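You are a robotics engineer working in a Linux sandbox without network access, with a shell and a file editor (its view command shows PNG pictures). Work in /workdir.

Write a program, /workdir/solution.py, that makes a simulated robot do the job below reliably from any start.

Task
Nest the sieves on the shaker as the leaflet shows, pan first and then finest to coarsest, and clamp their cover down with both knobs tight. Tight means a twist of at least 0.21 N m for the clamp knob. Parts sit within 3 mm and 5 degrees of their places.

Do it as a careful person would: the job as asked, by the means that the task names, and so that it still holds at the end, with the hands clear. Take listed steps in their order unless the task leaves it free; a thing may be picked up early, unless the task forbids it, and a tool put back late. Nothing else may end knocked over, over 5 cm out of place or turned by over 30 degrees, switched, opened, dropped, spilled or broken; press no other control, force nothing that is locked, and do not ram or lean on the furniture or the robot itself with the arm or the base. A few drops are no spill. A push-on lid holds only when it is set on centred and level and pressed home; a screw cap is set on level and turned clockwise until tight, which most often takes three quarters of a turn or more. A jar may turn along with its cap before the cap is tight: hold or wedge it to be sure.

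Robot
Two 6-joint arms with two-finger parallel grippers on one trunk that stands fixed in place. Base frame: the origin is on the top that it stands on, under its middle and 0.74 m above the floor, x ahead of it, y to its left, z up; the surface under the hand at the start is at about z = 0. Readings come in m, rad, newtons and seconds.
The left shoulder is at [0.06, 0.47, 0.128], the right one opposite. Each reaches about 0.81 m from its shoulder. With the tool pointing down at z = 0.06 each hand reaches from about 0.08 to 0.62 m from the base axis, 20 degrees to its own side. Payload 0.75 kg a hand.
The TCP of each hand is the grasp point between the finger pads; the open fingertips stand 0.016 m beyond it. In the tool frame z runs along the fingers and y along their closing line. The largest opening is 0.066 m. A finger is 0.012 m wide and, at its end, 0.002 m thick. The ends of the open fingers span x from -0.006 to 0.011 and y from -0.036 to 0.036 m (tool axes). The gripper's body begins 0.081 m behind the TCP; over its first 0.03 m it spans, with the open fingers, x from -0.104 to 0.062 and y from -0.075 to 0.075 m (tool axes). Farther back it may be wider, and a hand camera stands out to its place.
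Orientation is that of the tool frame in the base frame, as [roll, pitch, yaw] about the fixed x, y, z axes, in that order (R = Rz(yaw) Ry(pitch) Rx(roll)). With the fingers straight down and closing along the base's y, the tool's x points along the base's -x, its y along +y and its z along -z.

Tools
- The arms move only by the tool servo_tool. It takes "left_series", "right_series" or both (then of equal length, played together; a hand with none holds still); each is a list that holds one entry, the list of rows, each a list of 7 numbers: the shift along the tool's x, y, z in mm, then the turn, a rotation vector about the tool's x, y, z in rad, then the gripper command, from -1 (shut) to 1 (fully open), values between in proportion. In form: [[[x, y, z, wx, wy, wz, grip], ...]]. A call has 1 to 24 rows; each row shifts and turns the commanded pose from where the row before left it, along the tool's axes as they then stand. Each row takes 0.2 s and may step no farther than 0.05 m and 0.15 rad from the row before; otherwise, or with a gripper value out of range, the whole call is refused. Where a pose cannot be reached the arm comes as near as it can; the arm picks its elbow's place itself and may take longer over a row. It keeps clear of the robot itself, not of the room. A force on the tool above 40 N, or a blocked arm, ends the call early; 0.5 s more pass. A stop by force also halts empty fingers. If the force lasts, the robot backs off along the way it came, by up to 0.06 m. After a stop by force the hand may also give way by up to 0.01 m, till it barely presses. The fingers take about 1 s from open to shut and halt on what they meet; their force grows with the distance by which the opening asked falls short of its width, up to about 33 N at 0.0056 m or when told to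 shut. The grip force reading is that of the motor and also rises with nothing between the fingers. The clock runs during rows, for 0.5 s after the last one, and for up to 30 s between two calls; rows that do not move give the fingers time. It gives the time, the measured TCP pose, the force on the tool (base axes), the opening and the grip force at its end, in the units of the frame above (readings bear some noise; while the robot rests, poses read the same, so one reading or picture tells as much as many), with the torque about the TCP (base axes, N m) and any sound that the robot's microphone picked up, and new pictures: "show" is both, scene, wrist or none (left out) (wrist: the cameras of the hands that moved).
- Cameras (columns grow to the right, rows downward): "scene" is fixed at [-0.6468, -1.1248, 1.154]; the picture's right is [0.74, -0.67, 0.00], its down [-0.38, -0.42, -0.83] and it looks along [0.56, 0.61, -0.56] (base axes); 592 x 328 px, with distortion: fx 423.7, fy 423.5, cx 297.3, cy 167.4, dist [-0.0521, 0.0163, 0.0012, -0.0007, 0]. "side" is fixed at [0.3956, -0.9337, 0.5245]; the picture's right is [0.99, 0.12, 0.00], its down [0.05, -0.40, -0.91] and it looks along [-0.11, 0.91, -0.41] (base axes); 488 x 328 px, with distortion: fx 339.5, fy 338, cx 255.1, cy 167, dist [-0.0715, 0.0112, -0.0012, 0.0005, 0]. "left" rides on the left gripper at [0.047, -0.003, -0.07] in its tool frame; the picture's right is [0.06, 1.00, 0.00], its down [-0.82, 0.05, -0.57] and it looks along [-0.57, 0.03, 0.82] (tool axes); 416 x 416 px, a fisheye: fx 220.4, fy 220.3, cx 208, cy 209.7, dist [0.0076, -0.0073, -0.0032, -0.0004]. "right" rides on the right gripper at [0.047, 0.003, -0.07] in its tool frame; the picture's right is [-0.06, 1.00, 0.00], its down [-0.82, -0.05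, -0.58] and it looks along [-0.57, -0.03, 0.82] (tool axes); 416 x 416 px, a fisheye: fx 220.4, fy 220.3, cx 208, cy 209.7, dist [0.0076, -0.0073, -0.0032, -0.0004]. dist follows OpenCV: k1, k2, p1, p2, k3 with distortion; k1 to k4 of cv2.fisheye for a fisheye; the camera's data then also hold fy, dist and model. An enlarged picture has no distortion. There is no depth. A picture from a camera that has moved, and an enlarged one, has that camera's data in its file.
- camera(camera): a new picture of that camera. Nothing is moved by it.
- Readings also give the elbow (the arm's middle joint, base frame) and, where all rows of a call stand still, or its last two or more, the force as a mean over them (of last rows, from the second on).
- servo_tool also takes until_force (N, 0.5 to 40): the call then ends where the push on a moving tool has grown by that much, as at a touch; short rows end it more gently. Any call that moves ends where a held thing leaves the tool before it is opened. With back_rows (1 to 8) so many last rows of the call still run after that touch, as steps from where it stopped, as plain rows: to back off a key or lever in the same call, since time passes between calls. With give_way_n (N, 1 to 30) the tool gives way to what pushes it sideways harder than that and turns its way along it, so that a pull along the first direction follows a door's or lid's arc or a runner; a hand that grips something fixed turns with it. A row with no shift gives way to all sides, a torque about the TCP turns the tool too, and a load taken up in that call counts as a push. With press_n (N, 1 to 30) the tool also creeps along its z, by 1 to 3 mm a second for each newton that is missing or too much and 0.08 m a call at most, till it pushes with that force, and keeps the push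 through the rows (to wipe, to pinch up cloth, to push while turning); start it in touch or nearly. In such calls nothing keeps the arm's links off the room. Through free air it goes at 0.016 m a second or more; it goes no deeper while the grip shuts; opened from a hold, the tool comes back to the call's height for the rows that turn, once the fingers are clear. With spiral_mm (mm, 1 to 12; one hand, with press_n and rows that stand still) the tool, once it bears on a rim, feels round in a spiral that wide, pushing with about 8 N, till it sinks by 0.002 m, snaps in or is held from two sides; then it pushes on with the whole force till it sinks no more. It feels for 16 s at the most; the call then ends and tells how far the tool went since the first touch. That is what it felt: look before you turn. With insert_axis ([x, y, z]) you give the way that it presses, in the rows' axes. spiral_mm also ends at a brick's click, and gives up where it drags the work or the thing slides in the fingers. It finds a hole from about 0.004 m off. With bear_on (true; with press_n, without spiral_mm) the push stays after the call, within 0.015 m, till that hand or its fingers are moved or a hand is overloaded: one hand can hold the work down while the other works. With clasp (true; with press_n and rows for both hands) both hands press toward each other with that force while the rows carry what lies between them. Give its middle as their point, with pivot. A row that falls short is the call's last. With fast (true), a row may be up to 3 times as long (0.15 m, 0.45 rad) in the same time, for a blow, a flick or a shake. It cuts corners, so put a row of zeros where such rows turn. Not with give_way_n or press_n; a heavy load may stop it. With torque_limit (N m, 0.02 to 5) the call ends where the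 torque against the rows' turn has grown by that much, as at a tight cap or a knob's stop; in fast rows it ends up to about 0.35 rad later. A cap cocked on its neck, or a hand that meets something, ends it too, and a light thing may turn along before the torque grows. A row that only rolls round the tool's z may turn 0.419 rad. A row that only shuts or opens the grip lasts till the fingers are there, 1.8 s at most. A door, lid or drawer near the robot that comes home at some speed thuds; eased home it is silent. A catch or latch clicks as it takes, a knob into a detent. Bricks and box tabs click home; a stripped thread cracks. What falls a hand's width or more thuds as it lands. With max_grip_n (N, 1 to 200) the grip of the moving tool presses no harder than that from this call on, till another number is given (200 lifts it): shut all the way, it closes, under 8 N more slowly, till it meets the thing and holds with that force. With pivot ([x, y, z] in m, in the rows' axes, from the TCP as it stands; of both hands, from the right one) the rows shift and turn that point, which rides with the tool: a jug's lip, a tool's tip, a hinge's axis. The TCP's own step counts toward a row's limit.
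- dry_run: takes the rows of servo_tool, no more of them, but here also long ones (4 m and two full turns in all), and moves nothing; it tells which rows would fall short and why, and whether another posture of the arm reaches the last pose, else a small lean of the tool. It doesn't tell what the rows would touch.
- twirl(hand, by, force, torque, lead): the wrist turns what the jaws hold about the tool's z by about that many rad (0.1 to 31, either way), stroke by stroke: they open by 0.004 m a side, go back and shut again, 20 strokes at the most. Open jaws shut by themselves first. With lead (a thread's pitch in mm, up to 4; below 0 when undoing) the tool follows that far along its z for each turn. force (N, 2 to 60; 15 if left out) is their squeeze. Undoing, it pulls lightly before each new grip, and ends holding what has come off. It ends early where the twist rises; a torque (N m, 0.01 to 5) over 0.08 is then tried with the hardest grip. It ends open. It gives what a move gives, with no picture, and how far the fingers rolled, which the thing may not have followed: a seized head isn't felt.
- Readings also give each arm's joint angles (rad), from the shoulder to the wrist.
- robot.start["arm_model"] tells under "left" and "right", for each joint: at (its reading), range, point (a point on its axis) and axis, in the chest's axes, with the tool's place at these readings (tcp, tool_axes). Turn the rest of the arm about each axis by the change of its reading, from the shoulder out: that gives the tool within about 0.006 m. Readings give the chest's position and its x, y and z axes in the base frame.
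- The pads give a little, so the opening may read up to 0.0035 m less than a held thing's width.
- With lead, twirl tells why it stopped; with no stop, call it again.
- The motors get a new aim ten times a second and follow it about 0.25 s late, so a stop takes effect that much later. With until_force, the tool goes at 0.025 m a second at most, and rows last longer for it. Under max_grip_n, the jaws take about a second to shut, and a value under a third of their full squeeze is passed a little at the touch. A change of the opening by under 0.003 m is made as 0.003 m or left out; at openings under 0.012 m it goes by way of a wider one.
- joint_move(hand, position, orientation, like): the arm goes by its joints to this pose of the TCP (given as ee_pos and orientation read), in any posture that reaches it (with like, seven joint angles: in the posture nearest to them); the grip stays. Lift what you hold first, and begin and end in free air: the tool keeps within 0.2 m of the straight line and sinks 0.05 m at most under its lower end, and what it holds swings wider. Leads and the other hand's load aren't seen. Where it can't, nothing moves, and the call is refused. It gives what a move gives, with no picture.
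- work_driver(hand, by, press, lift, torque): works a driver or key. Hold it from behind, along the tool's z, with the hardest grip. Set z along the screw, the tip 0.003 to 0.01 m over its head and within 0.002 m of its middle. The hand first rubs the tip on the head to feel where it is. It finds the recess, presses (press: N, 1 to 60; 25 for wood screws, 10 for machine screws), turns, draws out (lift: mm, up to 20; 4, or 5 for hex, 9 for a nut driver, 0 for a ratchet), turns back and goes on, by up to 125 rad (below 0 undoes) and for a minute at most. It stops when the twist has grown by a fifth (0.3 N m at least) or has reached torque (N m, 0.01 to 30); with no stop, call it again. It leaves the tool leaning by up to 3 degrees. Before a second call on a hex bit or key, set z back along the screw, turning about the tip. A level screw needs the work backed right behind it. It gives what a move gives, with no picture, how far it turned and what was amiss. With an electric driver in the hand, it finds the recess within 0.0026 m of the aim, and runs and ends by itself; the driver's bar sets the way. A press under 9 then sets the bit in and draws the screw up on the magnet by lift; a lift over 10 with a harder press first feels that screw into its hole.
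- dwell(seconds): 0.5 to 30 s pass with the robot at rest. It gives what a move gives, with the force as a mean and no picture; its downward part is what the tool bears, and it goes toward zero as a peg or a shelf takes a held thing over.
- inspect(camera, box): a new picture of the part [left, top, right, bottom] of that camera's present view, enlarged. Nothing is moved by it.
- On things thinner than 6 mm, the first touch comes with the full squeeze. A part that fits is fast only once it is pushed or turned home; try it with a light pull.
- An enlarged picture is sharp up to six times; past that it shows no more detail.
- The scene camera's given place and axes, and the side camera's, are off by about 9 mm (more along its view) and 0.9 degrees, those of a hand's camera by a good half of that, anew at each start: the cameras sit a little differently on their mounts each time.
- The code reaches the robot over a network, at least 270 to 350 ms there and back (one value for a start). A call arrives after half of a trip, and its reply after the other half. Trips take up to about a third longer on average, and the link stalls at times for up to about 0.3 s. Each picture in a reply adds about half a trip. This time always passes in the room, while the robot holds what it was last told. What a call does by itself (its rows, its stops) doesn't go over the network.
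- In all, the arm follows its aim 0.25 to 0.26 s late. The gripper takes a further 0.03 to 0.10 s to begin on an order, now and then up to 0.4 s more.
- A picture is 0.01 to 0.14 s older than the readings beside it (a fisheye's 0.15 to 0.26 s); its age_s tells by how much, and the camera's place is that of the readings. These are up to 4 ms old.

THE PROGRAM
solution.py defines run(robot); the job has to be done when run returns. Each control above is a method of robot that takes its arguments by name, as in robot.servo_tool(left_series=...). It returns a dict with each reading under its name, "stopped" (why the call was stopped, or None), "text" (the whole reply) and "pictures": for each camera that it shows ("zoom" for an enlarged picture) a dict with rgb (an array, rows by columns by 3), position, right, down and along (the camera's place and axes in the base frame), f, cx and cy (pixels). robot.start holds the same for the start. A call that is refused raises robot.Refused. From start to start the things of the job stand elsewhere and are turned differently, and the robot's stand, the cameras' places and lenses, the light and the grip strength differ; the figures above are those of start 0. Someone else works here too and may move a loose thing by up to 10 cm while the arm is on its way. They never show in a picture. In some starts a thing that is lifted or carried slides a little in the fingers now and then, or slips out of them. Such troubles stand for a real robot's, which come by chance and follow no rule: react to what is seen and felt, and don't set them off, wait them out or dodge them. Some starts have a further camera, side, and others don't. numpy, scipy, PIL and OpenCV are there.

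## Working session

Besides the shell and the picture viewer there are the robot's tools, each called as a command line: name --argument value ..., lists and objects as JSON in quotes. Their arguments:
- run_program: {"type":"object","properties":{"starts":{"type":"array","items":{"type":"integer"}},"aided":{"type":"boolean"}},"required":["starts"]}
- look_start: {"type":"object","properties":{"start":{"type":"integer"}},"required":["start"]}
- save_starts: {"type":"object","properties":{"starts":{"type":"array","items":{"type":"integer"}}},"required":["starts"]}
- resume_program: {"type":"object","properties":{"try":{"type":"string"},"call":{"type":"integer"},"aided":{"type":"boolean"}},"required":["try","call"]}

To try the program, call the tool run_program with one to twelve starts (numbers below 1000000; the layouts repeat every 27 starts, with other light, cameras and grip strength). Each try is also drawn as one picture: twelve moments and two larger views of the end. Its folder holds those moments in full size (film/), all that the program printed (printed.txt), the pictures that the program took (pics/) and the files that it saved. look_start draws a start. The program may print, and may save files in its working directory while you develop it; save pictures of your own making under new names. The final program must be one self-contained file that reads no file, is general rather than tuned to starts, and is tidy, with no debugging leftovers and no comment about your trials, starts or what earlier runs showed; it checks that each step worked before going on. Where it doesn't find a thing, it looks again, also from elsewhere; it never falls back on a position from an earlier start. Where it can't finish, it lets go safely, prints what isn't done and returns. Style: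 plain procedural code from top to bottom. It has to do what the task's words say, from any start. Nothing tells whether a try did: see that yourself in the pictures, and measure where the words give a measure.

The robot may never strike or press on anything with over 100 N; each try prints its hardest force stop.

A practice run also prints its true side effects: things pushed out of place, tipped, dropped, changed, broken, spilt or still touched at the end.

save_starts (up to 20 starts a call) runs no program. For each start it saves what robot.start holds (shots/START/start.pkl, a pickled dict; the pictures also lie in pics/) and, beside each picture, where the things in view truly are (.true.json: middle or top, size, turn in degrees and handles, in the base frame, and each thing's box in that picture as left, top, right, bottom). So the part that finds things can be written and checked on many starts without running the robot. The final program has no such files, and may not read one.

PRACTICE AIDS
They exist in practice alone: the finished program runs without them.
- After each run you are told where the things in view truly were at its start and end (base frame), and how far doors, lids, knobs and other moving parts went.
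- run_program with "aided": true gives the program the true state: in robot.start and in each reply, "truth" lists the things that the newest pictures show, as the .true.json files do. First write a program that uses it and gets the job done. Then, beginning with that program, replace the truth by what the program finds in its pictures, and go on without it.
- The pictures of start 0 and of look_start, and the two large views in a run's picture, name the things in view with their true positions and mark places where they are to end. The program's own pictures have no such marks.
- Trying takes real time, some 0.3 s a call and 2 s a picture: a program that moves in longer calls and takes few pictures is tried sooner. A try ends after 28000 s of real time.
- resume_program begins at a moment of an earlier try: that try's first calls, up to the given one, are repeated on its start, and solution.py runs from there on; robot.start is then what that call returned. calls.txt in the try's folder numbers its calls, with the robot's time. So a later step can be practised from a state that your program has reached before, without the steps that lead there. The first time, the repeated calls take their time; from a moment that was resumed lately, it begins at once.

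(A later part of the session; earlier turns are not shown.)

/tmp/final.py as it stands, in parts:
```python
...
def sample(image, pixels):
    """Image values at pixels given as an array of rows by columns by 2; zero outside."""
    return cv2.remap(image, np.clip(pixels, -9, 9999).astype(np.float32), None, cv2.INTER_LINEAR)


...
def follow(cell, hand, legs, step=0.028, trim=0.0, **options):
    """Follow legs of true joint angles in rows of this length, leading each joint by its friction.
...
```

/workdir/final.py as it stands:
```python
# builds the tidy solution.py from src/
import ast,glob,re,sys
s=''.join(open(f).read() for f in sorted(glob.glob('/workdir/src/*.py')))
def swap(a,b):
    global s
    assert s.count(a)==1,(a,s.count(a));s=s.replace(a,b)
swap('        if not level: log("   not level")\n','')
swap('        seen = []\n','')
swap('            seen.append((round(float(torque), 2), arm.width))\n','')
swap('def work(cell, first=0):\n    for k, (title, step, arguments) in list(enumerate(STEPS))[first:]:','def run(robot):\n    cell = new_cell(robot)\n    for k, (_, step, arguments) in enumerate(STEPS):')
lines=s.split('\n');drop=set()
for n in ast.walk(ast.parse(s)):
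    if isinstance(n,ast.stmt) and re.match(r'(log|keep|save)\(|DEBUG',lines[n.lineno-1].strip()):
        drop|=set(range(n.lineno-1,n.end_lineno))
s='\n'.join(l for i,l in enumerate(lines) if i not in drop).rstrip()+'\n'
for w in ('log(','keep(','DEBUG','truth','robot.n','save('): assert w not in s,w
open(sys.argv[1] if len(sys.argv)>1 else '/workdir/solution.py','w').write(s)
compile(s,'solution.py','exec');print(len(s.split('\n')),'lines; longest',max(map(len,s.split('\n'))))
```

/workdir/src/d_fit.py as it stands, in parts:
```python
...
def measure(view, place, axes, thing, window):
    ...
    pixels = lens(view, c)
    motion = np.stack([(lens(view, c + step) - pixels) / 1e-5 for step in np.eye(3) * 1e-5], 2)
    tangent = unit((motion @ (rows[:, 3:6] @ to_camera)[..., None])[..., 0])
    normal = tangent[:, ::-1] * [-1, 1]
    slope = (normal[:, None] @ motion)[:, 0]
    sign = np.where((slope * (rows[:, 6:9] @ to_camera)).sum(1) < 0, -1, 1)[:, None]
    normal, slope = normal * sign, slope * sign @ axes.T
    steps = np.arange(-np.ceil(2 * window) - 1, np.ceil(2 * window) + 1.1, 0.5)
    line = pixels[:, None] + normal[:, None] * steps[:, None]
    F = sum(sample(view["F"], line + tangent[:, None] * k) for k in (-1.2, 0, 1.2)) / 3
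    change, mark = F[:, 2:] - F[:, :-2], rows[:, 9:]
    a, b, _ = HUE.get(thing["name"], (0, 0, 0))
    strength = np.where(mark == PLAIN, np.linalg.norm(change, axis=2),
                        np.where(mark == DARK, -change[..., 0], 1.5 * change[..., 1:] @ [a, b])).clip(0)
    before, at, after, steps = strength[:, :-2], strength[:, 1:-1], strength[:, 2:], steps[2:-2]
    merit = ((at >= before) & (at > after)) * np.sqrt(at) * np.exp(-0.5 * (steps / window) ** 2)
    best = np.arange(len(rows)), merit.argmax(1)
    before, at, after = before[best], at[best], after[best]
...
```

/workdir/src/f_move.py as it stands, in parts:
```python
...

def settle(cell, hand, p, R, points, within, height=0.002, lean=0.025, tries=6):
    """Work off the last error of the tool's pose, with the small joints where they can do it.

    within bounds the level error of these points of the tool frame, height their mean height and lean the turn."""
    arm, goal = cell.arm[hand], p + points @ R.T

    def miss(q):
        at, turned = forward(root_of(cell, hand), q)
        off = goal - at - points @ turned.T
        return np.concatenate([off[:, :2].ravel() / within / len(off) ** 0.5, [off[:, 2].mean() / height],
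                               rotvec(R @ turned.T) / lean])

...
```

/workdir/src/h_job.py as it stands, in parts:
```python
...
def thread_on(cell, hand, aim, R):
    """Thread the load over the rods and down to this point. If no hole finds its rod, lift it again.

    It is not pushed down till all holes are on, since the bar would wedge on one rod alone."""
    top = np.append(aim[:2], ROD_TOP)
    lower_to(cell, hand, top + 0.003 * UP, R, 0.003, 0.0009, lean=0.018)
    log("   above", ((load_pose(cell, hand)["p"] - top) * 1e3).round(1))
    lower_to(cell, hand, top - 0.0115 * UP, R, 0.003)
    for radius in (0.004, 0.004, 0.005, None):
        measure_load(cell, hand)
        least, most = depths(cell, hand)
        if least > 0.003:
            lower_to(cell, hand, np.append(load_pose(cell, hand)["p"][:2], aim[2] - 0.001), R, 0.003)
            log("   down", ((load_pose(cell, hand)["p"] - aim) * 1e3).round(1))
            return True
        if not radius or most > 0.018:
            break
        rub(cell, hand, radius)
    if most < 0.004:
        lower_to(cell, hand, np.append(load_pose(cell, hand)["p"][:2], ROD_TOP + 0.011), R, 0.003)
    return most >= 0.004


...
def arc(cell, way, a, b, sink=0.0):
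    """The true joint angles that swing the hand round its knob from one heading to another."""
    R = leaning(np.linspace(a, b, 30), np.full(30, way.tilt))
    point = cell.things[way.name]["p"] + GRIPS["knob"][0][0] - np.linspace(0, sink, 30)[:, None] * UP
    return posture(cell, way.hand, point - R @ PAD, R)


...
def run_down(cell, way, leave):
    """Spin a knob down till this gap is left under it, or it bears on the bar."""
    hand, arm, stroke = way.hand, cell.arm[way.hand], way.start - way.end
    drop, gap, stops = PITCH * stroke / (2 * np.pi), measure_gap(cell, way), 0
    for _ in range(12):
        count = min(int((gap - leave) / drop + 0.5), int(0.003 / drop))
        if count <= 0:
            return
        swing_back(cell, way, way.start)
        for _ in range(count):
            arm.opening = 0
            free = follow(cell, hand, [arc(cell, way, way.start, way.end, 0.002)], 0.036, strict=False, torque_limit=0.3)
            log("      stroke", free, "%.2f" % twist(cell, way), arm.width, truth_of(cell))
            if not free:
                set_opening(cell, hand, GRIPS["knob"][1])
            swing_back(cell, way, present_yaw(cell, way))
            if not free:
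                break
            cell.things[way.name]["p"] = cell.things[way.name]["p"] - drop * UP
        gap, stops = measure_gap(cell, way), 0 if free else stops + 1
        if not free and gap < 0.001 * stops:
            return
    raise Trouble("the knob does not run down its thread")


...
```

```bash
cd /workdir && python - <<'E'
s=open('src/h_job.py').read()
a='''            free = follow(cell, hand, [arc(cell, way, way.start, way.end, 0.002)], 0.036, strict=False, torque_limit=0.3)
'''
b='''            sweep = arc(cell, way, way.start, way.end, 0.002)
            free = follow(cell, hand, [sweep], 0.036, strict=False, torque_limit=0.3)
'''
assert a in s
open('src/h_job.py','w').write(s.replace(a,b))
E
python final.py && python - <<'E'
# unused names / undefined names check
import ast,builtins,re
s=open('/workdir/solution.py').read();t=ast.parse(s)
top={}
for n in t.body:
    if isinstance(n,(ast.FunctionDef,ast.ClassDef)): top[n.name]=n
    elif isinstance(n,ast.Assign):
        for x in ast.walk(n):
            if isinstance(x,ast.Name) and isinstance(x.ctx,ast.Store) and x.id.isupper(): top[x.id]=n
    elif isinstance(n,(ast.Import,ast.ImportFrom)):
        for a in n.names: top[a.asname or a.name]=n
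for k in top:
    if len(re.findall(r'\b'+k+r'\b',s))<2: print('unused',k)
for f in [n for n in t.body if isinstance(n,ast.FunctionDef)]:
    st={x.id for x in ast.walk(f) if isinstance(x,ast.Name) and isinstance(x.ctx,ast.Store)}|{a.arg for a in ast.walk(f) if isinstance(a,ast.arg)}|{x.name for x in ast.walk(f) if isinstance(x,(ast.FunctionDef,ast.ExceptHandler))}
    ld={x.id for x in ast.walk(f) if isinstance(x,ast.Name) and isinstance(x.ctx,ast.Load)}
    u=[x for x in st-ld if x and x!='_' and x!=f.name]
    if u: print(f.name,'unused',u)
    m=[x for x in ld-st if x not in top and not hasattr(builtins,x)]
    if m: print(f.name,'undefined',m)
    if (st&set(top))-{f.name}: print(f.name,'shadows',(st&set(top))-{f.name})
E
grep -n "#" solution.py | grep -v "^[0-9]*:# ----" | cut -c1-150; grep -n "open(\|print(" solution.py; sed -n '/^def insist/,$p' solution.py
```

```text
1867 lines; longest 120
measure shadows {'line'}
follow shadows {'band'}
settle shadows {'lean'}
16:# The pose of each arm's root as the readings have it.
19:# The useful range of the right arm's joints; the left arm's is its mirror image.
100:# Direction of each colour in the plane (red - green, blue - green), and the least saturation that counts.
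129:# The likely errors of an arm: six joint offsets, shift and turn of its camera, shift and lean of its root.
325:# Circular edges in mm: radius, height, what marks the edge, the way to the marked side (outward, upward),
326:# and the range in which it shows, as the cosine between the outward direction and the way to the camera.
344:# Half length, half width, bottom and top.
369:    # The head's rims show only where nothing of the knob lies behind them either.
474:# How far a pose may be off its guess: each column is a likely shift and turn.
564:# The ways in which a knob comes to rest: how far it is tipped, and how high the middle of its head then is.
608:# Spheres that cover the hand, in mm: x, y, z in the tool frame and radius. A finger's y counts from its pad.
615:# Those that cover the forearm: how far from the elbow, how far along the wrist's pitch axis, and radius.
618:# Upright blocks that cover each thing, in mm: x, y, half length, half width, rounding, top.
829:        # Shifts count in tenths of a millimetre; what is rounded off is owed to the next row that moves.
1137:# Where the pads meet each thing, in its own axes, and how wide the fingers are opened for it.
1458:# The height of each part's bottom above the table when it is in place.
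1461:# Twists in N m: one safely over what is asked, and one that a knob gives only at its stop.
1463:# Fingers that close below this width are sliding off the knob's head.
1465:# How far from its place a part may be seen: aside, in height and in lean.
1510:        # So little shows of the part below that a far shift is believed only on every other attempt.
1785:# One knob waits a little above the bar while the other is tightened, so that the bar can tip only slightly.
1859:            print(f"Not done: {', '.join(entry[0] for entry in STEPS[k:])} ({amiss}).")
1862:        print("The nest is clamped and both knobs are tight.")
1866:        print(f"Not done: take the hands clear ({amiss}).")
def insist(cell, tries, step, *arguments):
    """Try a step till it tells that it is done; after trouble, get clear first. Gives what is still amiss, if any."""
    amiss, troubled = "it did not come right", False
    for _ in range(tries):
        try:
            if troubled:
                recover(cell)
                troubled = False
            if step(cell, *arguments):
                return None
        except (Trouble, cell.robot.Refused) as trouble:
            amiss, troubled = str(trouble), True
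    return amiss


def empty_hands(cell):
    if any(arm.load or arm.opening < OPEN for arm in cell.arm.values()):
        recover(cell)
    return True


def stand_clear(cell):
    for hand in HANDS:
        if cell.arm[hand].load:
            let_down(cell, hand)
        park(cell, hand)
    return True


def new_cell(robot):
    """All that is known about the robot and the things round it."""
    arms = {hand: SimpleNamespace(opening=OPEN, sent=OPEN, owed=0, load=None, lost=True, parked=True) for hand in HANDS}
    cell = SimpleNamespace(robot=robot, arm=arms, things={}, missing={}, tint={}, random=np.random.default_rng(0),
                           caution=0.0, errors={hand: np.zeros(ERRORS) for hand in HANDS},
                           mount={hand: camera_mount(robot.start, hand) for hand in HANDS})
    note(cell, robot.start)
    return cell


def run(robot):
    cell = new_cell(robot)
    for k, (_, step, arguments) in enumerate(STEPS):
        amiss = insist(cell, 8, step, *arguments)
        if amiss:
            print(f"Not done: {', '.join(entry[0] for entry in STEPS[k:])} ({amiss}).")
            break
    else:
        print("The nest is clamped and both knobs are tight.")
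    insist(cell, 4, empty_hands)
    amiss = insist(cell, 5, stand_clear)
    if amiss:
        print(f"Not done: take the hands clear ({amiss}).")
```

```bash
cd /workdir && python - <<'E'
import re
def edit(f,fn,old,new,extra=()):
    s=open(f).read();a=s.index('def '+fn+'(');b=s.index('\n\n\n',a)
    body=s[a:b]
    if fn=='settle':
        body=body.replace('lean=0.025','angle=0.025').replace('and lean the turn','and angle the turn').replace('/ lean]','/ angle]')
    else: body=re.sub(r'\b'+old+r'\b(?=[ ,)=])',new,body)
    print(body,'\n')
    open(f,'w').write(s[:a]+body+s[b:])
s=open('src/d_fit.py').read()
s=s.replace('    line = pixels[:, None] + normal','    probes = pixels[:, None] + normal').replace('sample(view["F"], line + tangent','sample(view["F"], probes + tangent');open('src/d_fit.py','w').write(s)
edit('src/f_move.py','follow','band','drag')
edit('src/f_move.py','settle','lean','angle')
s=open('src/h_job.py').read();assert s.count('lean=0.018')==1;open('src/h_job.py','w').write(s.replace('lean=0.018','angle=0.018'))
E
grep -n "lean=" src/*.py; python final.py && cp -r src src_v12 && cp solution.py /workdir/final_v12.py && md5sum solution.py
```

```text
def follow(cell, hand, legs, step=0.028, trim=0.0, **options):
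    """Follow legs of true joint angles in rows of this length, leading each joint by its friction.

    Up to trim of the error that the joints now show is made up for as well."""
    arm, aims = cell.arm[hand], []
    if arm.lost:
        relax(cell, hand)
        trim = 0.0
    last, (lead, drag) = arm.q, friction(arm.q)
    bias = (arm.aim - arm.q - lead - drag * arm.side).clip(-trim, trim)
    for leg in legs:
        p, R = forward(AS_READ[hand], leg)
        turned = Rotation.from_matrix(R[1:] @ np.swapaxes(R[:-1], 1, 2)).magnitude() if len(leg) > 1 else []
        rows = np.cumsum([0, *np.maximum(np.linalg.norm(np.diff(p, axis=0), axis=1), np.multiply(turned, 0.28)) / step])
        for at in np.linspace(0, rows[-1], max(int(np.ceil(rows[-1])), 1) + 1)[1:]:
            q = np.array([np.interp(at, rows, column) for column in leg.T]) - cell.errors[hand][:6]
            moves = np.abs(q - last) > 0.002
            arm.side, last = np.where(moves, np.sign(q - last), arm.side), np.where(moves, q, last)
            lead, drag = friction(q)
            aims.append(q + lead + drag * arm.side + bias)
    return send(cell, hand, aims, **options) 

def settle(cell, hand, p, R, points, within, height=0.002, angle=0.025, tries=6):
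    """Work off the last error of the tool's pose, with the small joints where they can do it.

    within bounds the level error of these points of the tool frame, height their mean height and angle the turn."""
    arm, goal = cell.arm[hand], p + points @ R.T

    def miss(q):
        at, turned = forward(root_of(cell, hand), q)
        off = goal - at - points @ turned.T
        return np.concatenate([off[:, :2].ravel() / within / len(off) ** 0.5, [off[:, 2].mean() / height],
                               rotvec(R @ turned.T) / angle])

    def size(error):
        return max(np.linalg.norm(error[:-4]), abs(error[-4]), np.linalg.norm(error[-3:]))

    for _ in range(tries):
        q = joints(cell, hand)
        error = miss(q)
        DEBUG.setdefault("settle", []).append(float(round(size(error), 1)))
        if size(error) < 1:
            return
        J = np.stack([error - miss(q + step) for step in np.eye(6) * 1e-6], 1) / 1e-6
        for used in ([3, 4, 5], [2, 3, 4, 5], [0, 3, 4, 5], [0, 2, 3, 4, 5], [1, 2, 3, 4, 5], [0, 1, 2, 3, 4, 5]):
            change = np.zeros(6)
            change[used] = np.linalg.solve(J[:, used].T @ J[:, used] + 300 * np.eye(len(used)), J[:, used].T @ error)
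            if size(error - J @ change) < 0.8:
                break
        side = np.where(np.abs(change) > 0.001, np.sign(change), arm.side)
        aim = arm.aim + 0.8 * change.clip(-0.03, 0.03) * (side * change > 0) + 0.6 * friction(q)[1] * (side - arm.side)
        arm.side = side
        send(cell, hand, [aim] * 3) 

1867 lines; longest 120
32ff26d5010acef14799a61390bd179c  solution.py
```

run_program --starts '[108,109,110,111,112,113,114,115,116,117,118,119]'

```text
start 108: the program ran to its end; ended at 1486 s after 707 calls; force stops 0; side effects: none; picture: runs/056_start108/film.png
truly, at the start (base frame, m): catch pan middle [0.436, -0.324, 0.015], turned 111.0 degrees; nesting sieve middle [0.239, 0.456, 0.015], turned 79.0 degrees; nesting sieve middle [0.224, -0.197, 0.015], turned 163.0 degrees; nesting sieve middle [0.428, 0.247, 0.015], turned -105.0 degrees; nesting sieve middle [0.233, -0.393, 0.015], turned 3.0 degrees; nesting sieve middle [0.201, 0.254, 0.015], turned -22.0 degrees; nest cover middle [0.466, 0.433, 0.015], turned -65.0 degrees; clamp bar middle [0.21, 0.064, 0.006], turned 113.0 degrees; clamp knob middle [0.635, -0.11, 0.011], turned -145.0 degrees; clamp knob middle [0.39, -0.17, 0.011], turned 71.0 degrees
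truly, at the end (base frame, m): catch pan middle [0.435, 0.04, 0.082], turned 163.0 degrees; nesting sieve middle [0.436, 0.04, 0.104], turned -40.0 degrees; nesting sieve middle [0.435, 0.04, 0.126], turned 73.0 degrees; nesting sieve middle [0.435, 0.04, 0.148], turned -73.0 degrees; nesting sieve middle [0.434, 0.04, 0.17], turned 115.0 degrees; nesting sieve middle [0.434, 0.041, 0.192], turned 60.0 degrees; nest cover middle [0.435, 0.04, 0.216], turned -124.0 degrees; clamp bar middle [0.434, 0.041, 0.216], turned 90.0 degrees; clamp knob middle [0.435, 0.12, 0.233], turned 99.0 degrees; clamp knob middle [0.435, -0.04, 0.233], turned 32.0 degrees; leaflet middle [0.679, 0.36, 0.133], turned -90.0 degrees
The nest is clamped and both knobs are tight.

start 109: the program ran to its end; ended at 1494 s after 719 calls; force stops 0; side effects: none; picture: runs/056_start109/film.png
truly, at the start (base frame, m): catch pan middle [0.538, -0.196, 0.015], turned 24.0 degrees; nesting sieve middle [0.226, 0.438, 0.015], turned -58.0 degrees; nesting sieve middle [0.36, -0.209, 0.015], turned -122.0 degrees; nesting sieve middle [0.465, 0.276, 0.015], turned -84.0 degrees; nesting sieve middle [0.131, -0.25, 0.015], turned -34.0 degrees; nesting sieve middle [0.238, 0.255, 0.015], turned 72.0 degrees; nest cover middle [0.456, 0.422, 0.015], turned -53.0 degrees; clamp bar middle [0.21, 0.041, 0.006], turned 101.0 degrees; clamp knob middle [0.557, -0.092, 0.011], turned 23.0 degrees; clamp knob middle [0.172, -0.121, 0.011], turned -124.0 degrees
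truly, at the end (base frame, m): catch pan middle [0.435, 0.04, 0.082], turned 2.0 degrees; nesting sieve middle [0.435, 0.041, 0.104], turned 133.0 degrees; nesting sieve middle [0.435, 0.041, 0.126], turned -84.0 degrees; nesting sieve middle [0.435, 0.04, 0.148], turned -53.0 degrees; nesting sieve middle [0.434, 0.04, 0.169], turned -177.0 degrees; nesting sieve middle [0.434, 0.041, 0.191], turned 137.0 degrees; nest cover middle [0.434, 0.04, 0.216], turned -97.0 degrees; clamp bar middle [0.434, 0.04, 0.216], turned 90.0 degrees; clamp knob middle [0.435, 0.12, 0.232], turned 135.0 degrees; clamp knob middle [0.435, -0.04, 0.233], turned 172.0 degrees; leaflet middle [0.664, 0.349, 0.133], turned -91.0 degrees
The nest is clamped and both knobs are tight.

start 110: the program ran to its end; ended at 1480 s after 698 calls; force stops 0; side effects: none; picture: runs/056_start110/film.png
truly, at the start (base frame, m): catch pan middle [0.424, -0.344, 0.015], turned 169.0 degrees; nesting sieve middle [0.215, 0.396, 0.015], turned -128.0 degrees; nesting sieve middle [0.243, -0.128, 0.015], turned -161.0 degrees; nesting sieve middle [0.422, 0.236, 0.015], turned 123.0 degrees; nesting sieve middle [0.133, -0.297, 0.015], turned 86.0 degrees; nesting sieve middle [0.162, 0.179, 0.015], turned 43.0 degrees; nest cover middle [0.412, 0.459, 0.015], turned -115.0 degrees; clamp bar middle [0.587, -0.004, 0.006], turned -101.0 degrees; clamp knob middle [0.166, -0.007, 0.011], turned -115.0 degrees; clamp knob middle [0.556, -0.169, 0.011], turned -59.0 degrees
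truly, at the end (base frame, m): catch pan middle [0.435, 0.04, 0.082], turned -127.0 degrees; nesting sieve middle [0.435, 0.04, 0.104], turned 130.0 degrees; nesting sieve middle [0.435, 0.039, 0.126], turned 132.0 degrees; nesting sieve middle [0.435, 0.039, 0.148], turned 161.0 degrees; nesting sieve middle [0.434, 0.04, 0.169], turned 109.0 degrees; nesting sieve middle [0.434, 0.04, 0.191], turned 115.0 degrees; nest cover middle [0.434, 0.039, 0.216], turned -90.0 degrees; clamp bar middle [0.434, 0.041, 0.216], turned -90.0 degrees; clamp knob middle [0.435, 0.12, 0.232], turned -2.0 degrees; clamp knob middle [0.435, -0.04, 0.233], turned 0.0 degrees; leaflet middle [0.654, 0.342, 0.133], turned -84.0 degrees
The nest is clamped and both knobs are tight.

start 111: the program ran to its end; ended at 1336 s after 662 calls; force stops 0; side effects: none; picture: runs/056_start111/film.png
truly, at the start (base frame, m): catch pan middle [0.516, -0.152, 0.015], turned 122.0 degrees; nesting sieve middle [0.233, 0.548, 0.015], turned 47.0 degrees; nesting sieve middle [0.271, -0.132, 0.015], turned 60.0 degrees; nesting sieve middle [0.378, 0.278, 0.015], turned 23.0 degrees; nesting sieve middle [0.3, -0.393, 0.015], turned -6.0 degrees; nesting sieve middle [0.203, 0.226, 0.015], turned -89.0 degrees; nest cover middle [0.426, 0.416, 0.015], turned 93.0 degrees; clamp bar middle [0.184, 0.082, 0.006], turned 144.0 degrees; clamp knob middle [0.406, -0.163, 0.011], turned -38.0 degrees; clamp knob middle [0.137, -0.149, 0.011], turned -132.0 degrees
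truly, at the end (base frame, m): catch pan middle [0.435, 0.09, 0.082], turned 159.0 degrees; nesting sieve middle [0.435, 0.089, 0.104], turned -89.0 degrees; nesting sieve middle [0.435, 0.09, 0.126], turned 153.0 degrees; nesting sieve middle [0.435, 0.091, 0.148], turned 63.0 degrees; nesting sieve middle [0.435, 0.09, 0.17], turned 87.0 degrees; nesting sieve middle [0.434, 0.09, 0.192], turned -16.0 degrees; nest cover middle [0.435, 0.09, 0.216], turned 32.0 degrees; clamp bar middle [0.434, 0.091, 0.216], turned -90.0 degrees; clamp knob middle [0.435, 0.01, 0.233], turned -55.0 degrees; clamp knob middle [0.435, 0.17, 0.233], turned -1.0 degrees; leaflet middle [0.653, 0.447, 0.133], turned -92.0 degrees
The nest is clamped and both knobs are tight.

start 112: the program ran to its end; ended at 1524 s after 789 calls; force stops 0; side effects: none; picture: runs/056_start112/film.png
truly, at the start (base frame, m): catch pan middle [0.502, -0.262, 0.015], turned 149.0 degrees; nesting sieve middle [0.233, 0.471, 0.015], turned 98.0 degrees; nesting sieve middle [0.338, -0.14, 0.015], turned 102.0 degrees; nesting sieve middle [0.437, 0.38, 0.015], turned -117.0 degrees; nesting sieve middle [0.329, -0.318, 0.015], turned -120.0 degrees; nesting sieve middle [0.246, 0.297, 0.015], turned -84.0 degrees; nest cover middle [0.396, 0.554, 0.015], turned -120.0 degrees; clamp bar middle [0.224, 0.131, 0.006], turned -22.0 degrees; clamp knob middle [0.493, -0.147, 0.011], turned 24.0 degrees; clamp knob middle [0.582, 0.05, 0.011], turned -33.0 degrees
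truly, at the end (base frame, m): catch pan middle [0.435, 0.09, 0.082], turned 126.0 degrees; nesting sieve middle [0.436, 0.09, 0.104], turned -34.0 degrees; nesting sieve middle [0.436, 0.09, 0.126], turned 175.0 degrees; nesting sieve middle [0.436, 0.09, 0.147], turned -176.0 degrees; nesting sieve middle [0.436, 0.09, 0.169], turned -59.0 degrees; nesting sieve middle [0.435, 0.089, 0.191], turned -171.0 degrees; nest cover middle [0.436, 0.089, 0.216], turned 177.0 degrees; clamp bar middle [0.434, 0.09, 0.216], turned 90.0 degrees; clamp knob middle [0.435, 0.01, 0.233], turned 11.0 degrees; clamp knob middle [0.435, 0.17, 0.232], turned 34.0 degrees; leaflet middle [0.669, 0.359, 0.133], turned -92.0 degrees
The nest is clamped and both knobs are tight.

start 113: the program ran to its end; ended at 1440 s after 694 calls; force stops 0; side effects: none; picture: runs/056_start113/film.png
truly, at the start (base frame, m): catch pan middle [0.556, -0.314, 0.015], turned 107.0 degrees; nesting sieve middle [0.25, 0.486, 0.015], turned 91.0 degrees; nesting sieve middle [0.204, -0.08, 0.015], turned 77.0 degrees; nesting sieve middle [0.413, 0.218, 0.015], turned -102.0 degrees; nesting sieve middle [0.229, -0.314, 0.015], turned -169.0 degrees; nesting sieve middle [0.212, 0.283, 0.015], turned 50.0 degrees; nest cover middle [0.459, 0.417, 0.015], turned 79.0 degrees; clamp bar middle [0.241, 0.105, 0.006], turned -131.0 degrees; clamp knob middle [0.413, -0.147, 0.011], turned 132.0 degrees; clamp knob middle [0.51, -0.195, 0.011], turned 155.0 degrees
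truly, at the end (base frame, m): catch pan middle [0.434, 0.04, 0.082], turned 86.0 degrees; nesting sieve middle [0.434, 0.04, 0.104], turned -33.0 degrees; nesting sieve middle [0.434, 0.04, 0.126], turned -133.0 degrees; nesting sieve middle [0.435, 0.04, 0.148], turned -58.0 degrees; nesting sieve middle [0.434, 0.04, 0.17], turned 84.0 degrees; nesting sieve middle [0.434, 0.04, 0.192], turned -80.0 degrees; nest cover middle [0.434, 0.04, 0.216], turned 28.0 degrees; clamp bar middle [0.434, 0.04, 0.216], turned -90.0 degrees; clamp knob middle [0.435, 0.12, 0.233], turned 1.0 degrees; clamp knob middle [0.435, -0.04, 0.233], turned -155.0 degrees; leaflet middle [0.662, 0.384, 0.133], turned -87.0 degrees
The nest is clamped and both knobs are tight.

start 114: the program ran to its end; ended at 1390 s after 679 calls; force stops 0; side effects: none; picture: runs/056_start114/film.png
truly, at the start (base frame, m): catch pan middle [0.427, -0.409, 0.015], turned -6.0 degrees; nesting sieve middle [0.136, 0.292, 0.015], turned 84.0 degrees; nesting sieve middle [0.225, -0.193, 0.015], turned -178.0 degrees; nesting sieve middle [0.462, 0.26, 0.015], turned 155.0 degrees; nesting sieve middle [0.202, -0.382, 0.015], turned -96.0 degrees; nesting sieve middle [0.292, 0.195, 0.015], turned 47.0 degrees; nest cover middle [0.437, 0.409, 0.015], turned 110.0 degrees; clamp bar middle [0.215, 0.007, 0.006], turned 35.0 degrees; clamp knob middle [0.634, -0.227, 0.011], turned -125.0 degrees; clamp knob middle [0.328, -0.147, 0.011], turned 139.0 degrees; leaflet middle [0.657, 0.424, 0.133], turned -93.0 degrees
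truly, at the end (base frame, m): catch pan middle [0.436, 0.04, 0.082], turned 62.0 degrees; nesting sieve middle [0.435, 0.039, 0.104], turned -86.0 degrees; nesting sieve middle [0.435, 0.04, 0.126], turned 97.0 degrees; nesting sieve middle [0.435, 0.04, 0.148], turned -164.0 degrees; nesting sieve middle [0.435, 0.04, 0.17], turned 27.0 degrees; nesting sieve middle [0.435, 0.04, 0.192], turned 70.0 degrees; nest cover middle [0.435, 0.04, 0.216], turned 53.0 degrees; clamp bar middle [0.434, 0.041, 0.216], turned 90.0 degrees; clamp knob middle [0.435, -0.04, 0.233], turned -68.0 degrees; clamp knob middle [0.435, 0.12, 0.232], turned -168.0 degrees; leaflet middle [0.657, 0.424, 0.133], turned -93.0 degrees
The nest is clamped and both knobs are tight.

start 115: the program ran to its end; ended at 1396 s after 668 calls; force stops 0; side effects: none; picture: runs/056_start115/film.png
truly, at the start (base frame, m): catch pan middle [0.527, -0.363, 0.015], turned -78.0 degrees; nesting sieve middle [0.248, 0.408, 0.015], turned 107.0 degrees; nesting sieve middle [0.232, -0.142, 0.015], turned 173.0 degrees; nesting sieve middle [0.468, 0.227, 0.015], turned 120.0 degrees; nesting sieve middle [0.209, -0.328, 0.015], turned 85.0 degrees; nesting sieve middle [0.254, 0.172, 0.015], turned -102.0 degrees; nest cover middle [0.421, 0.382, 0.015], turned 25.0 degrees; clamp bar middle [0.233, 0.003, 0.006], turned 13.0 degrees; clamp knob middle [0.372, -0.3, 0.011], turned 135.0 degrees; clamp knob middle [0.316, -0.294, 0.011], turned 93.0 degrees; leaflet middle [0.661, 0.361, 0.133], turned -88.0 degrees
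truly, at the end (base frame, m): catch pan middle [0.434, -0.01, 0.082], turned -21.0 degrees; nesting sieve middle [0.434, -0.01, 0.104], turned 8.0 degrees; nesting sieve middle [0.434, -0.01, 0.126], turned 98.0 degrees; nesting sieve middle [0.434, -0.01, 0.148], turned 153.0 degrees; nesting sieve middle [0.434, -0.009, 0.17], turned -167.0 degrees; nesting sieve middle [0.434, -0.009, 0.192], turned -44.0 degrees; nest cover middle [0.435, -0.009, 0.216], turned -24.0 degrees; clamp bar middle [0.435, -0.01, 0.216], turned -90.0 degrees; clamp knob middle [0.435, -0.09, 0.233], turned 43.0 degrees; clamp knob middle [0.435, 0.07, 0.233], turned -76.0 degrees; leaflet middle [0.661, 0.361, 0.133], turned -88.0 degrees
The nest is clamped and both knobs are tight.

start 116: the program ran to its end; ended at 1398 s after 673 calls; force stops 0; side effects: none; picture: runs/056_start116/film.png
truly, at the start (base frame, m): catch pan middle [0.516, -0.326, 0.015], turned 31.0 degrees; nesting sieve middle [0.24, 0.449, 0.015], turned -68.0 degrees; nesting sieve middle [0.224, -0.162, 0.015], turned 86.0 degrees; nesting sieve middle [0.382, 0.23, 0.015], turned -75.0 degrees; nesting sieve middle [0.246, -0.356, 0.015], turned -173.0 degrees; nesting sieve middle [0.207, 0.195, 0.015], turned 94.0 degrees; nest cover middle [0.461, 0.423, 0.015], turned 122.0 degrees; clamp bar middle [0.169, 0.002, 0.006], turned -49.0 degrees; clamp knob middle [0.317, 0.082, 0.011], turned 68.0 degrees; clamp knob middle [0.651, -0.09, 0.011], turned 30.0 degrees; leaflet middle [0.668, 0.367, 0.133], turned -93.0 degrees
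truly, at the end (base frame, m): catch pan middle [0.434, -0.01, 0.082], turned 86.0 degrees; nesting sieve middle [0.435, -0.01, 0.104], turned 173.0 degrees; nesting sieve middle [0.436, -0.011, 0.126], turned -5.0 degrees; nesting sieve middle [0.435, -0.011, 0.148], turned -117.0 degrees; nesting sieve middle [0.435, -0.011, 0.17], turned -81.0 degrees; nesting sieve middle [0.436, -0.011, 0.192], turned 172.0 degrees; nest cover middle [0.436, -0.011, 0.216], turned 69.0 degrees; clamp bar middle [0.434, -0.01, 0.216], turned -90.0 degrees; clamp knob middle [0.435, 0.07, 0.233], turned 164.0 degrees; clamp knob middle [0.435, -0.09, 0.233], turned 44.0 degrees; leaflet middle [0.668, 0.367, 0.133], turned -93.0 degrees
The nest is clamped and both knobs are tight.

start 117: the program ran to its end; ended at 1419 s after 664 calls; force stops 0; side effects: none; picture: runs/056_start117/film.png
truly, at the start (base frame, m): catch pan middle [0.582, -0.299, 0.015], turned 162.0 degrees; nesting sieve middle [0.232, 0.464, 0.015], turned 145.0 degrees; nesting sieve middle [0.282, -0.218, 0.015], turned 16.0 degrees; nesting sieve middle [0.405, 0.289, 0.015], turned 72.0 degrees; nesting sieve middle [0.297, -0.393, 0.015], turned 177.0 degrees; nesting sieve middle [0.239, 0.29, 0.015], turned 168.0 degrees; nest cover middle [0.474, 0.469, 0.015], turned 98.0 degrees; clamp bar middle [0.164, -0.009, 0.006], turned -108.0 degrees; clamp knob middle [0.302, 0.044, 0.011], turned -4.0 degrees; clamp knob middle [0.327, -0.06, 0.011], turned 27.0 degrees; leaflet middle [0.656, 0.374, 0.133], turned -88.0 degrees
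truly, at the end (base frame, m): catch pan middle [0.435, 0.09, 0.082], turned -150.0 degrees; nesting sieve middle [0.436, 0.09, 0.104], turned 28.0 degrees; nesting sieve middle [0.436, 0.09, 0.126], turned -80.0 degrees; nesting sieve middle [0.434, 0.089, 0.148], turned 100.0 degrees; nesting sieve middle [0.436, 0.089, 0.17], turned -100.0 degrees; nesting sieve middle [0.435, 0.09, 0.192], turned -14.0 degrees; nest cover middle [0.435, 0.09, 0.216], turned 40.0 degrees; clamp bar middle [0.435, 0.091, 0.216], turned -90.0 degrees; clamp knob middle [0.435, 0.17, 0.233], turned -177.0 degrees; clamp knob middle [0.435, 0.01, 0.233], turned -13.0 degrees; leaflet middle [0.656, 0.374, 0.133], turned -88.0 degrees
The nest is clamped and both knobs are tight.

start 118: the program ran to its end; ended at 1395 s after 671 calls; force stops 0; side effects: none; picture: runs/056_start118/film.png
truly, at the start (base frame, m): catch pan middle [0.498, -0.368, 0.015], turned -119.0 degrees; nesting sieve middle [0.226, 0.412, 0.015], turned -13.0 degrees; nesting sieve middle [0.205, -0.152, 0.015], turned 155.0 degrees; nesting sieve middle [0.394, 0.222, 0.015], turned 92.0 degrees; nesting sieve middle [0.222, -0.366, 0.015], turned -77.0 degrees; nesting sieve middle [0.157, 0.184, 0.015], turned 5.0 degrees; nest cover middle [0.47, 0.366, 0.015], turned 168.0 degrees; clamp bar middle [0.209, 0.009, 0.006], turned -145.0 degrees; clamp knob middle [0.476, -0.221, 0.011], turned 60.0 degrees; clamp knob middle [0.572, -0.089, 0.011], turned -103.0 degrees; leaflet middle [0.655, 0.378, 0.133], turned -91.0 degrees
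truly, at the end (base frame, m): catch pan middle [0.435, 0.039, 0.082], turned -41.0 degrees; nesting sieve middle [0.435, 0.039, 0.104], turned -123.0 degrees; nesting sieve middle [0.435, 0.04, 0.126], turned 58.0 degrees; nesting sieve middle [0.436, 0.04, 0.148], turned 145.0 degrees; nesting sieve middle [0.436, 0.04, 0.17], turned 46.0 degrees; nesting sieve middle [0.435, 0.04, 0.191], turned 94.0 degrees; nest cover middle [0.435, 0.04, 0.216], turned 125.0 degrees; clamp bar middle [0.434, 0.04, 0.216], turned -90.0 degrees; clamp knob middle [0.435, -0.04, 0.233], turned 48.0 degrees; clamp knob middle [0.435, 0.12, 0.232], turned 24.0 degrees; leaflet middle [0.655, 0.378, 0.133], turned -91.0 degrees
The nest is clamped and both knobs are tight.

start 119: the program ran to its end; ended at 1462 s after 705 calls; force stops 0; side effects: none; picture: runs/056_start119/film.png
truly, at the start (base frame, m): catch pan middle [0.394, -0.394, 0.015], turned 108.0 degrees; nesting sieve middle [0.298, 0.453, 0.015], turned 106.0 degrees; nesting sieve middle [0.39, -0.169, 0.015], turned -50.0 degrees; nesting sieve middle [0.402, 0.24, 0.015], turned -88.0 degrees; nesting sieve middle [0.139, -0.251, 0.015], turned 81.0 degrees; nesting sieve middle [0.116, 0.234, 0.015], turned -150.0 degrees; nest cover middle [0.464, 0.418, 0.015], turned -24.0 degrees; clamp bar middle [0.229, -0.014, 0.006], turned -56.0 degrees; clamp knob middle [0.529, -0.183, 0.011], turned 139.0 degrees; clamp knob middle [0.472, -0.28, 0.011], turned 157.0 degrees
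truly, at the end (base frame, m): catch pan middle [0.435, 0.04, 0.082], turned 167.0 degrees; nesting sieve middle [0.435, 0.04, 0.104], turned 12.0 degrees; nesting sieve middle [0.435, 0.04, 0.126], turned -102.0 degrees; nesting sieve middle [0.435, 0.04, 0.148], turned -54.0 degrees; nesting sieve middle [0.435, 0.04, 0.17], turned -54.0 degrees; nesting sieve middle [0.435, 0.04, 0.191], turned -20.0 degrees; nest cover middle [0.435, 0.04, 0.216], turned 11.0 degrees; clamp bar middle [0.434, 0.041, 0.216], turned 90.0 degrees; clamp knob middle [0.435, 0.12, 0.232], turned -45.0 degrees; clamp knob middle [0.435, -0.04, 0.233], turned -148.0 degrees; leaflet middle [0.671, 0.332, 0.133], turned -88.0 degrees
The nest is clamped and both knobs are tight.
```

```bash
cd /workdir && md5sum solution.py final_v12.py && wc -l solution.py && ls runs | tail -30
```

```text
32ff26d5010acef14799a61390bd179c  solution.py
32ff26d5010acef14799a61390bd179c  final_v12.py
1866 solution.py
054_start79
054_start81
054_start83
054_start84
054_start85
054_start93
055_start72
055_start76
055_start77
055_start79
055_start82
055_start84
055_start86
055_start87
055_start88
055_start89
055_start90
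055_start91
056_start108
056_start109
056_start110
056_start111
056_start112
056_start113
056_start114
056_start115
056_start116
056_start117
056_start118
056_start119
```

```bash
cd /workdir && ls runs/056_start108 runs/056_start108/film && for d in runs/056_*; do echo $d; cat $d/printed.txt; tail -1 $d/calls.txt | cut -c1-160; done
```

```text
runs/056_start108:
calls.txt
film
film.png
pics
printed.txt
solution.py

runs/056_start108/film:
00_0s.png
01_33s.png
02_103s.png
03_151s.png
04_223s.png
05_351s.png
06_484s.png
07_755s.png
08_882s.png
09_1038s.png
10_1292s.png
11_1486s.png
runs/056_start108
The nest is clamped and both knobs are tight.
707 1485.9 s servo_tool
runs/056_start109
The nest is clamped and both knobs are tight.
719 1493.9 s servo_tool
runs/056_start110
The nest is clamped and both knobs are tight.
698 1479.6 s servo_tool
runs/056_start111
The nest is clamped and both knobs are tight.
662 1336.0 s servo_tool
runs/056_start112
The nest is clamped and both knobs are tight.
789 1524.0 s servo_tool
runs/056_start113
The nest is clamped and both knobs are tight.
694 1439.9 s servo_tool
runs/056_start114
The nest is clamped and both knobs are tight.
679 1390.3 s servo_tool
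runs/056_start115
The nest is clamped and both knobs are tight.
668 1396.0 s servo_tool
runs/056_start116
The nest is clamped and both knobs are tight.
673 1398.2 s servo_tool
runs/056_start117
The nest is clamped and both knobs are tight.
664 1418.3 s servo_tool
runs/056_start118
The nest is clamped and both knobs are tight.
671 1395.2 s servo_tool
runs/056_start119
The nest is clamped and both knobs are tight.
705 1461.5 s servo_tool
```

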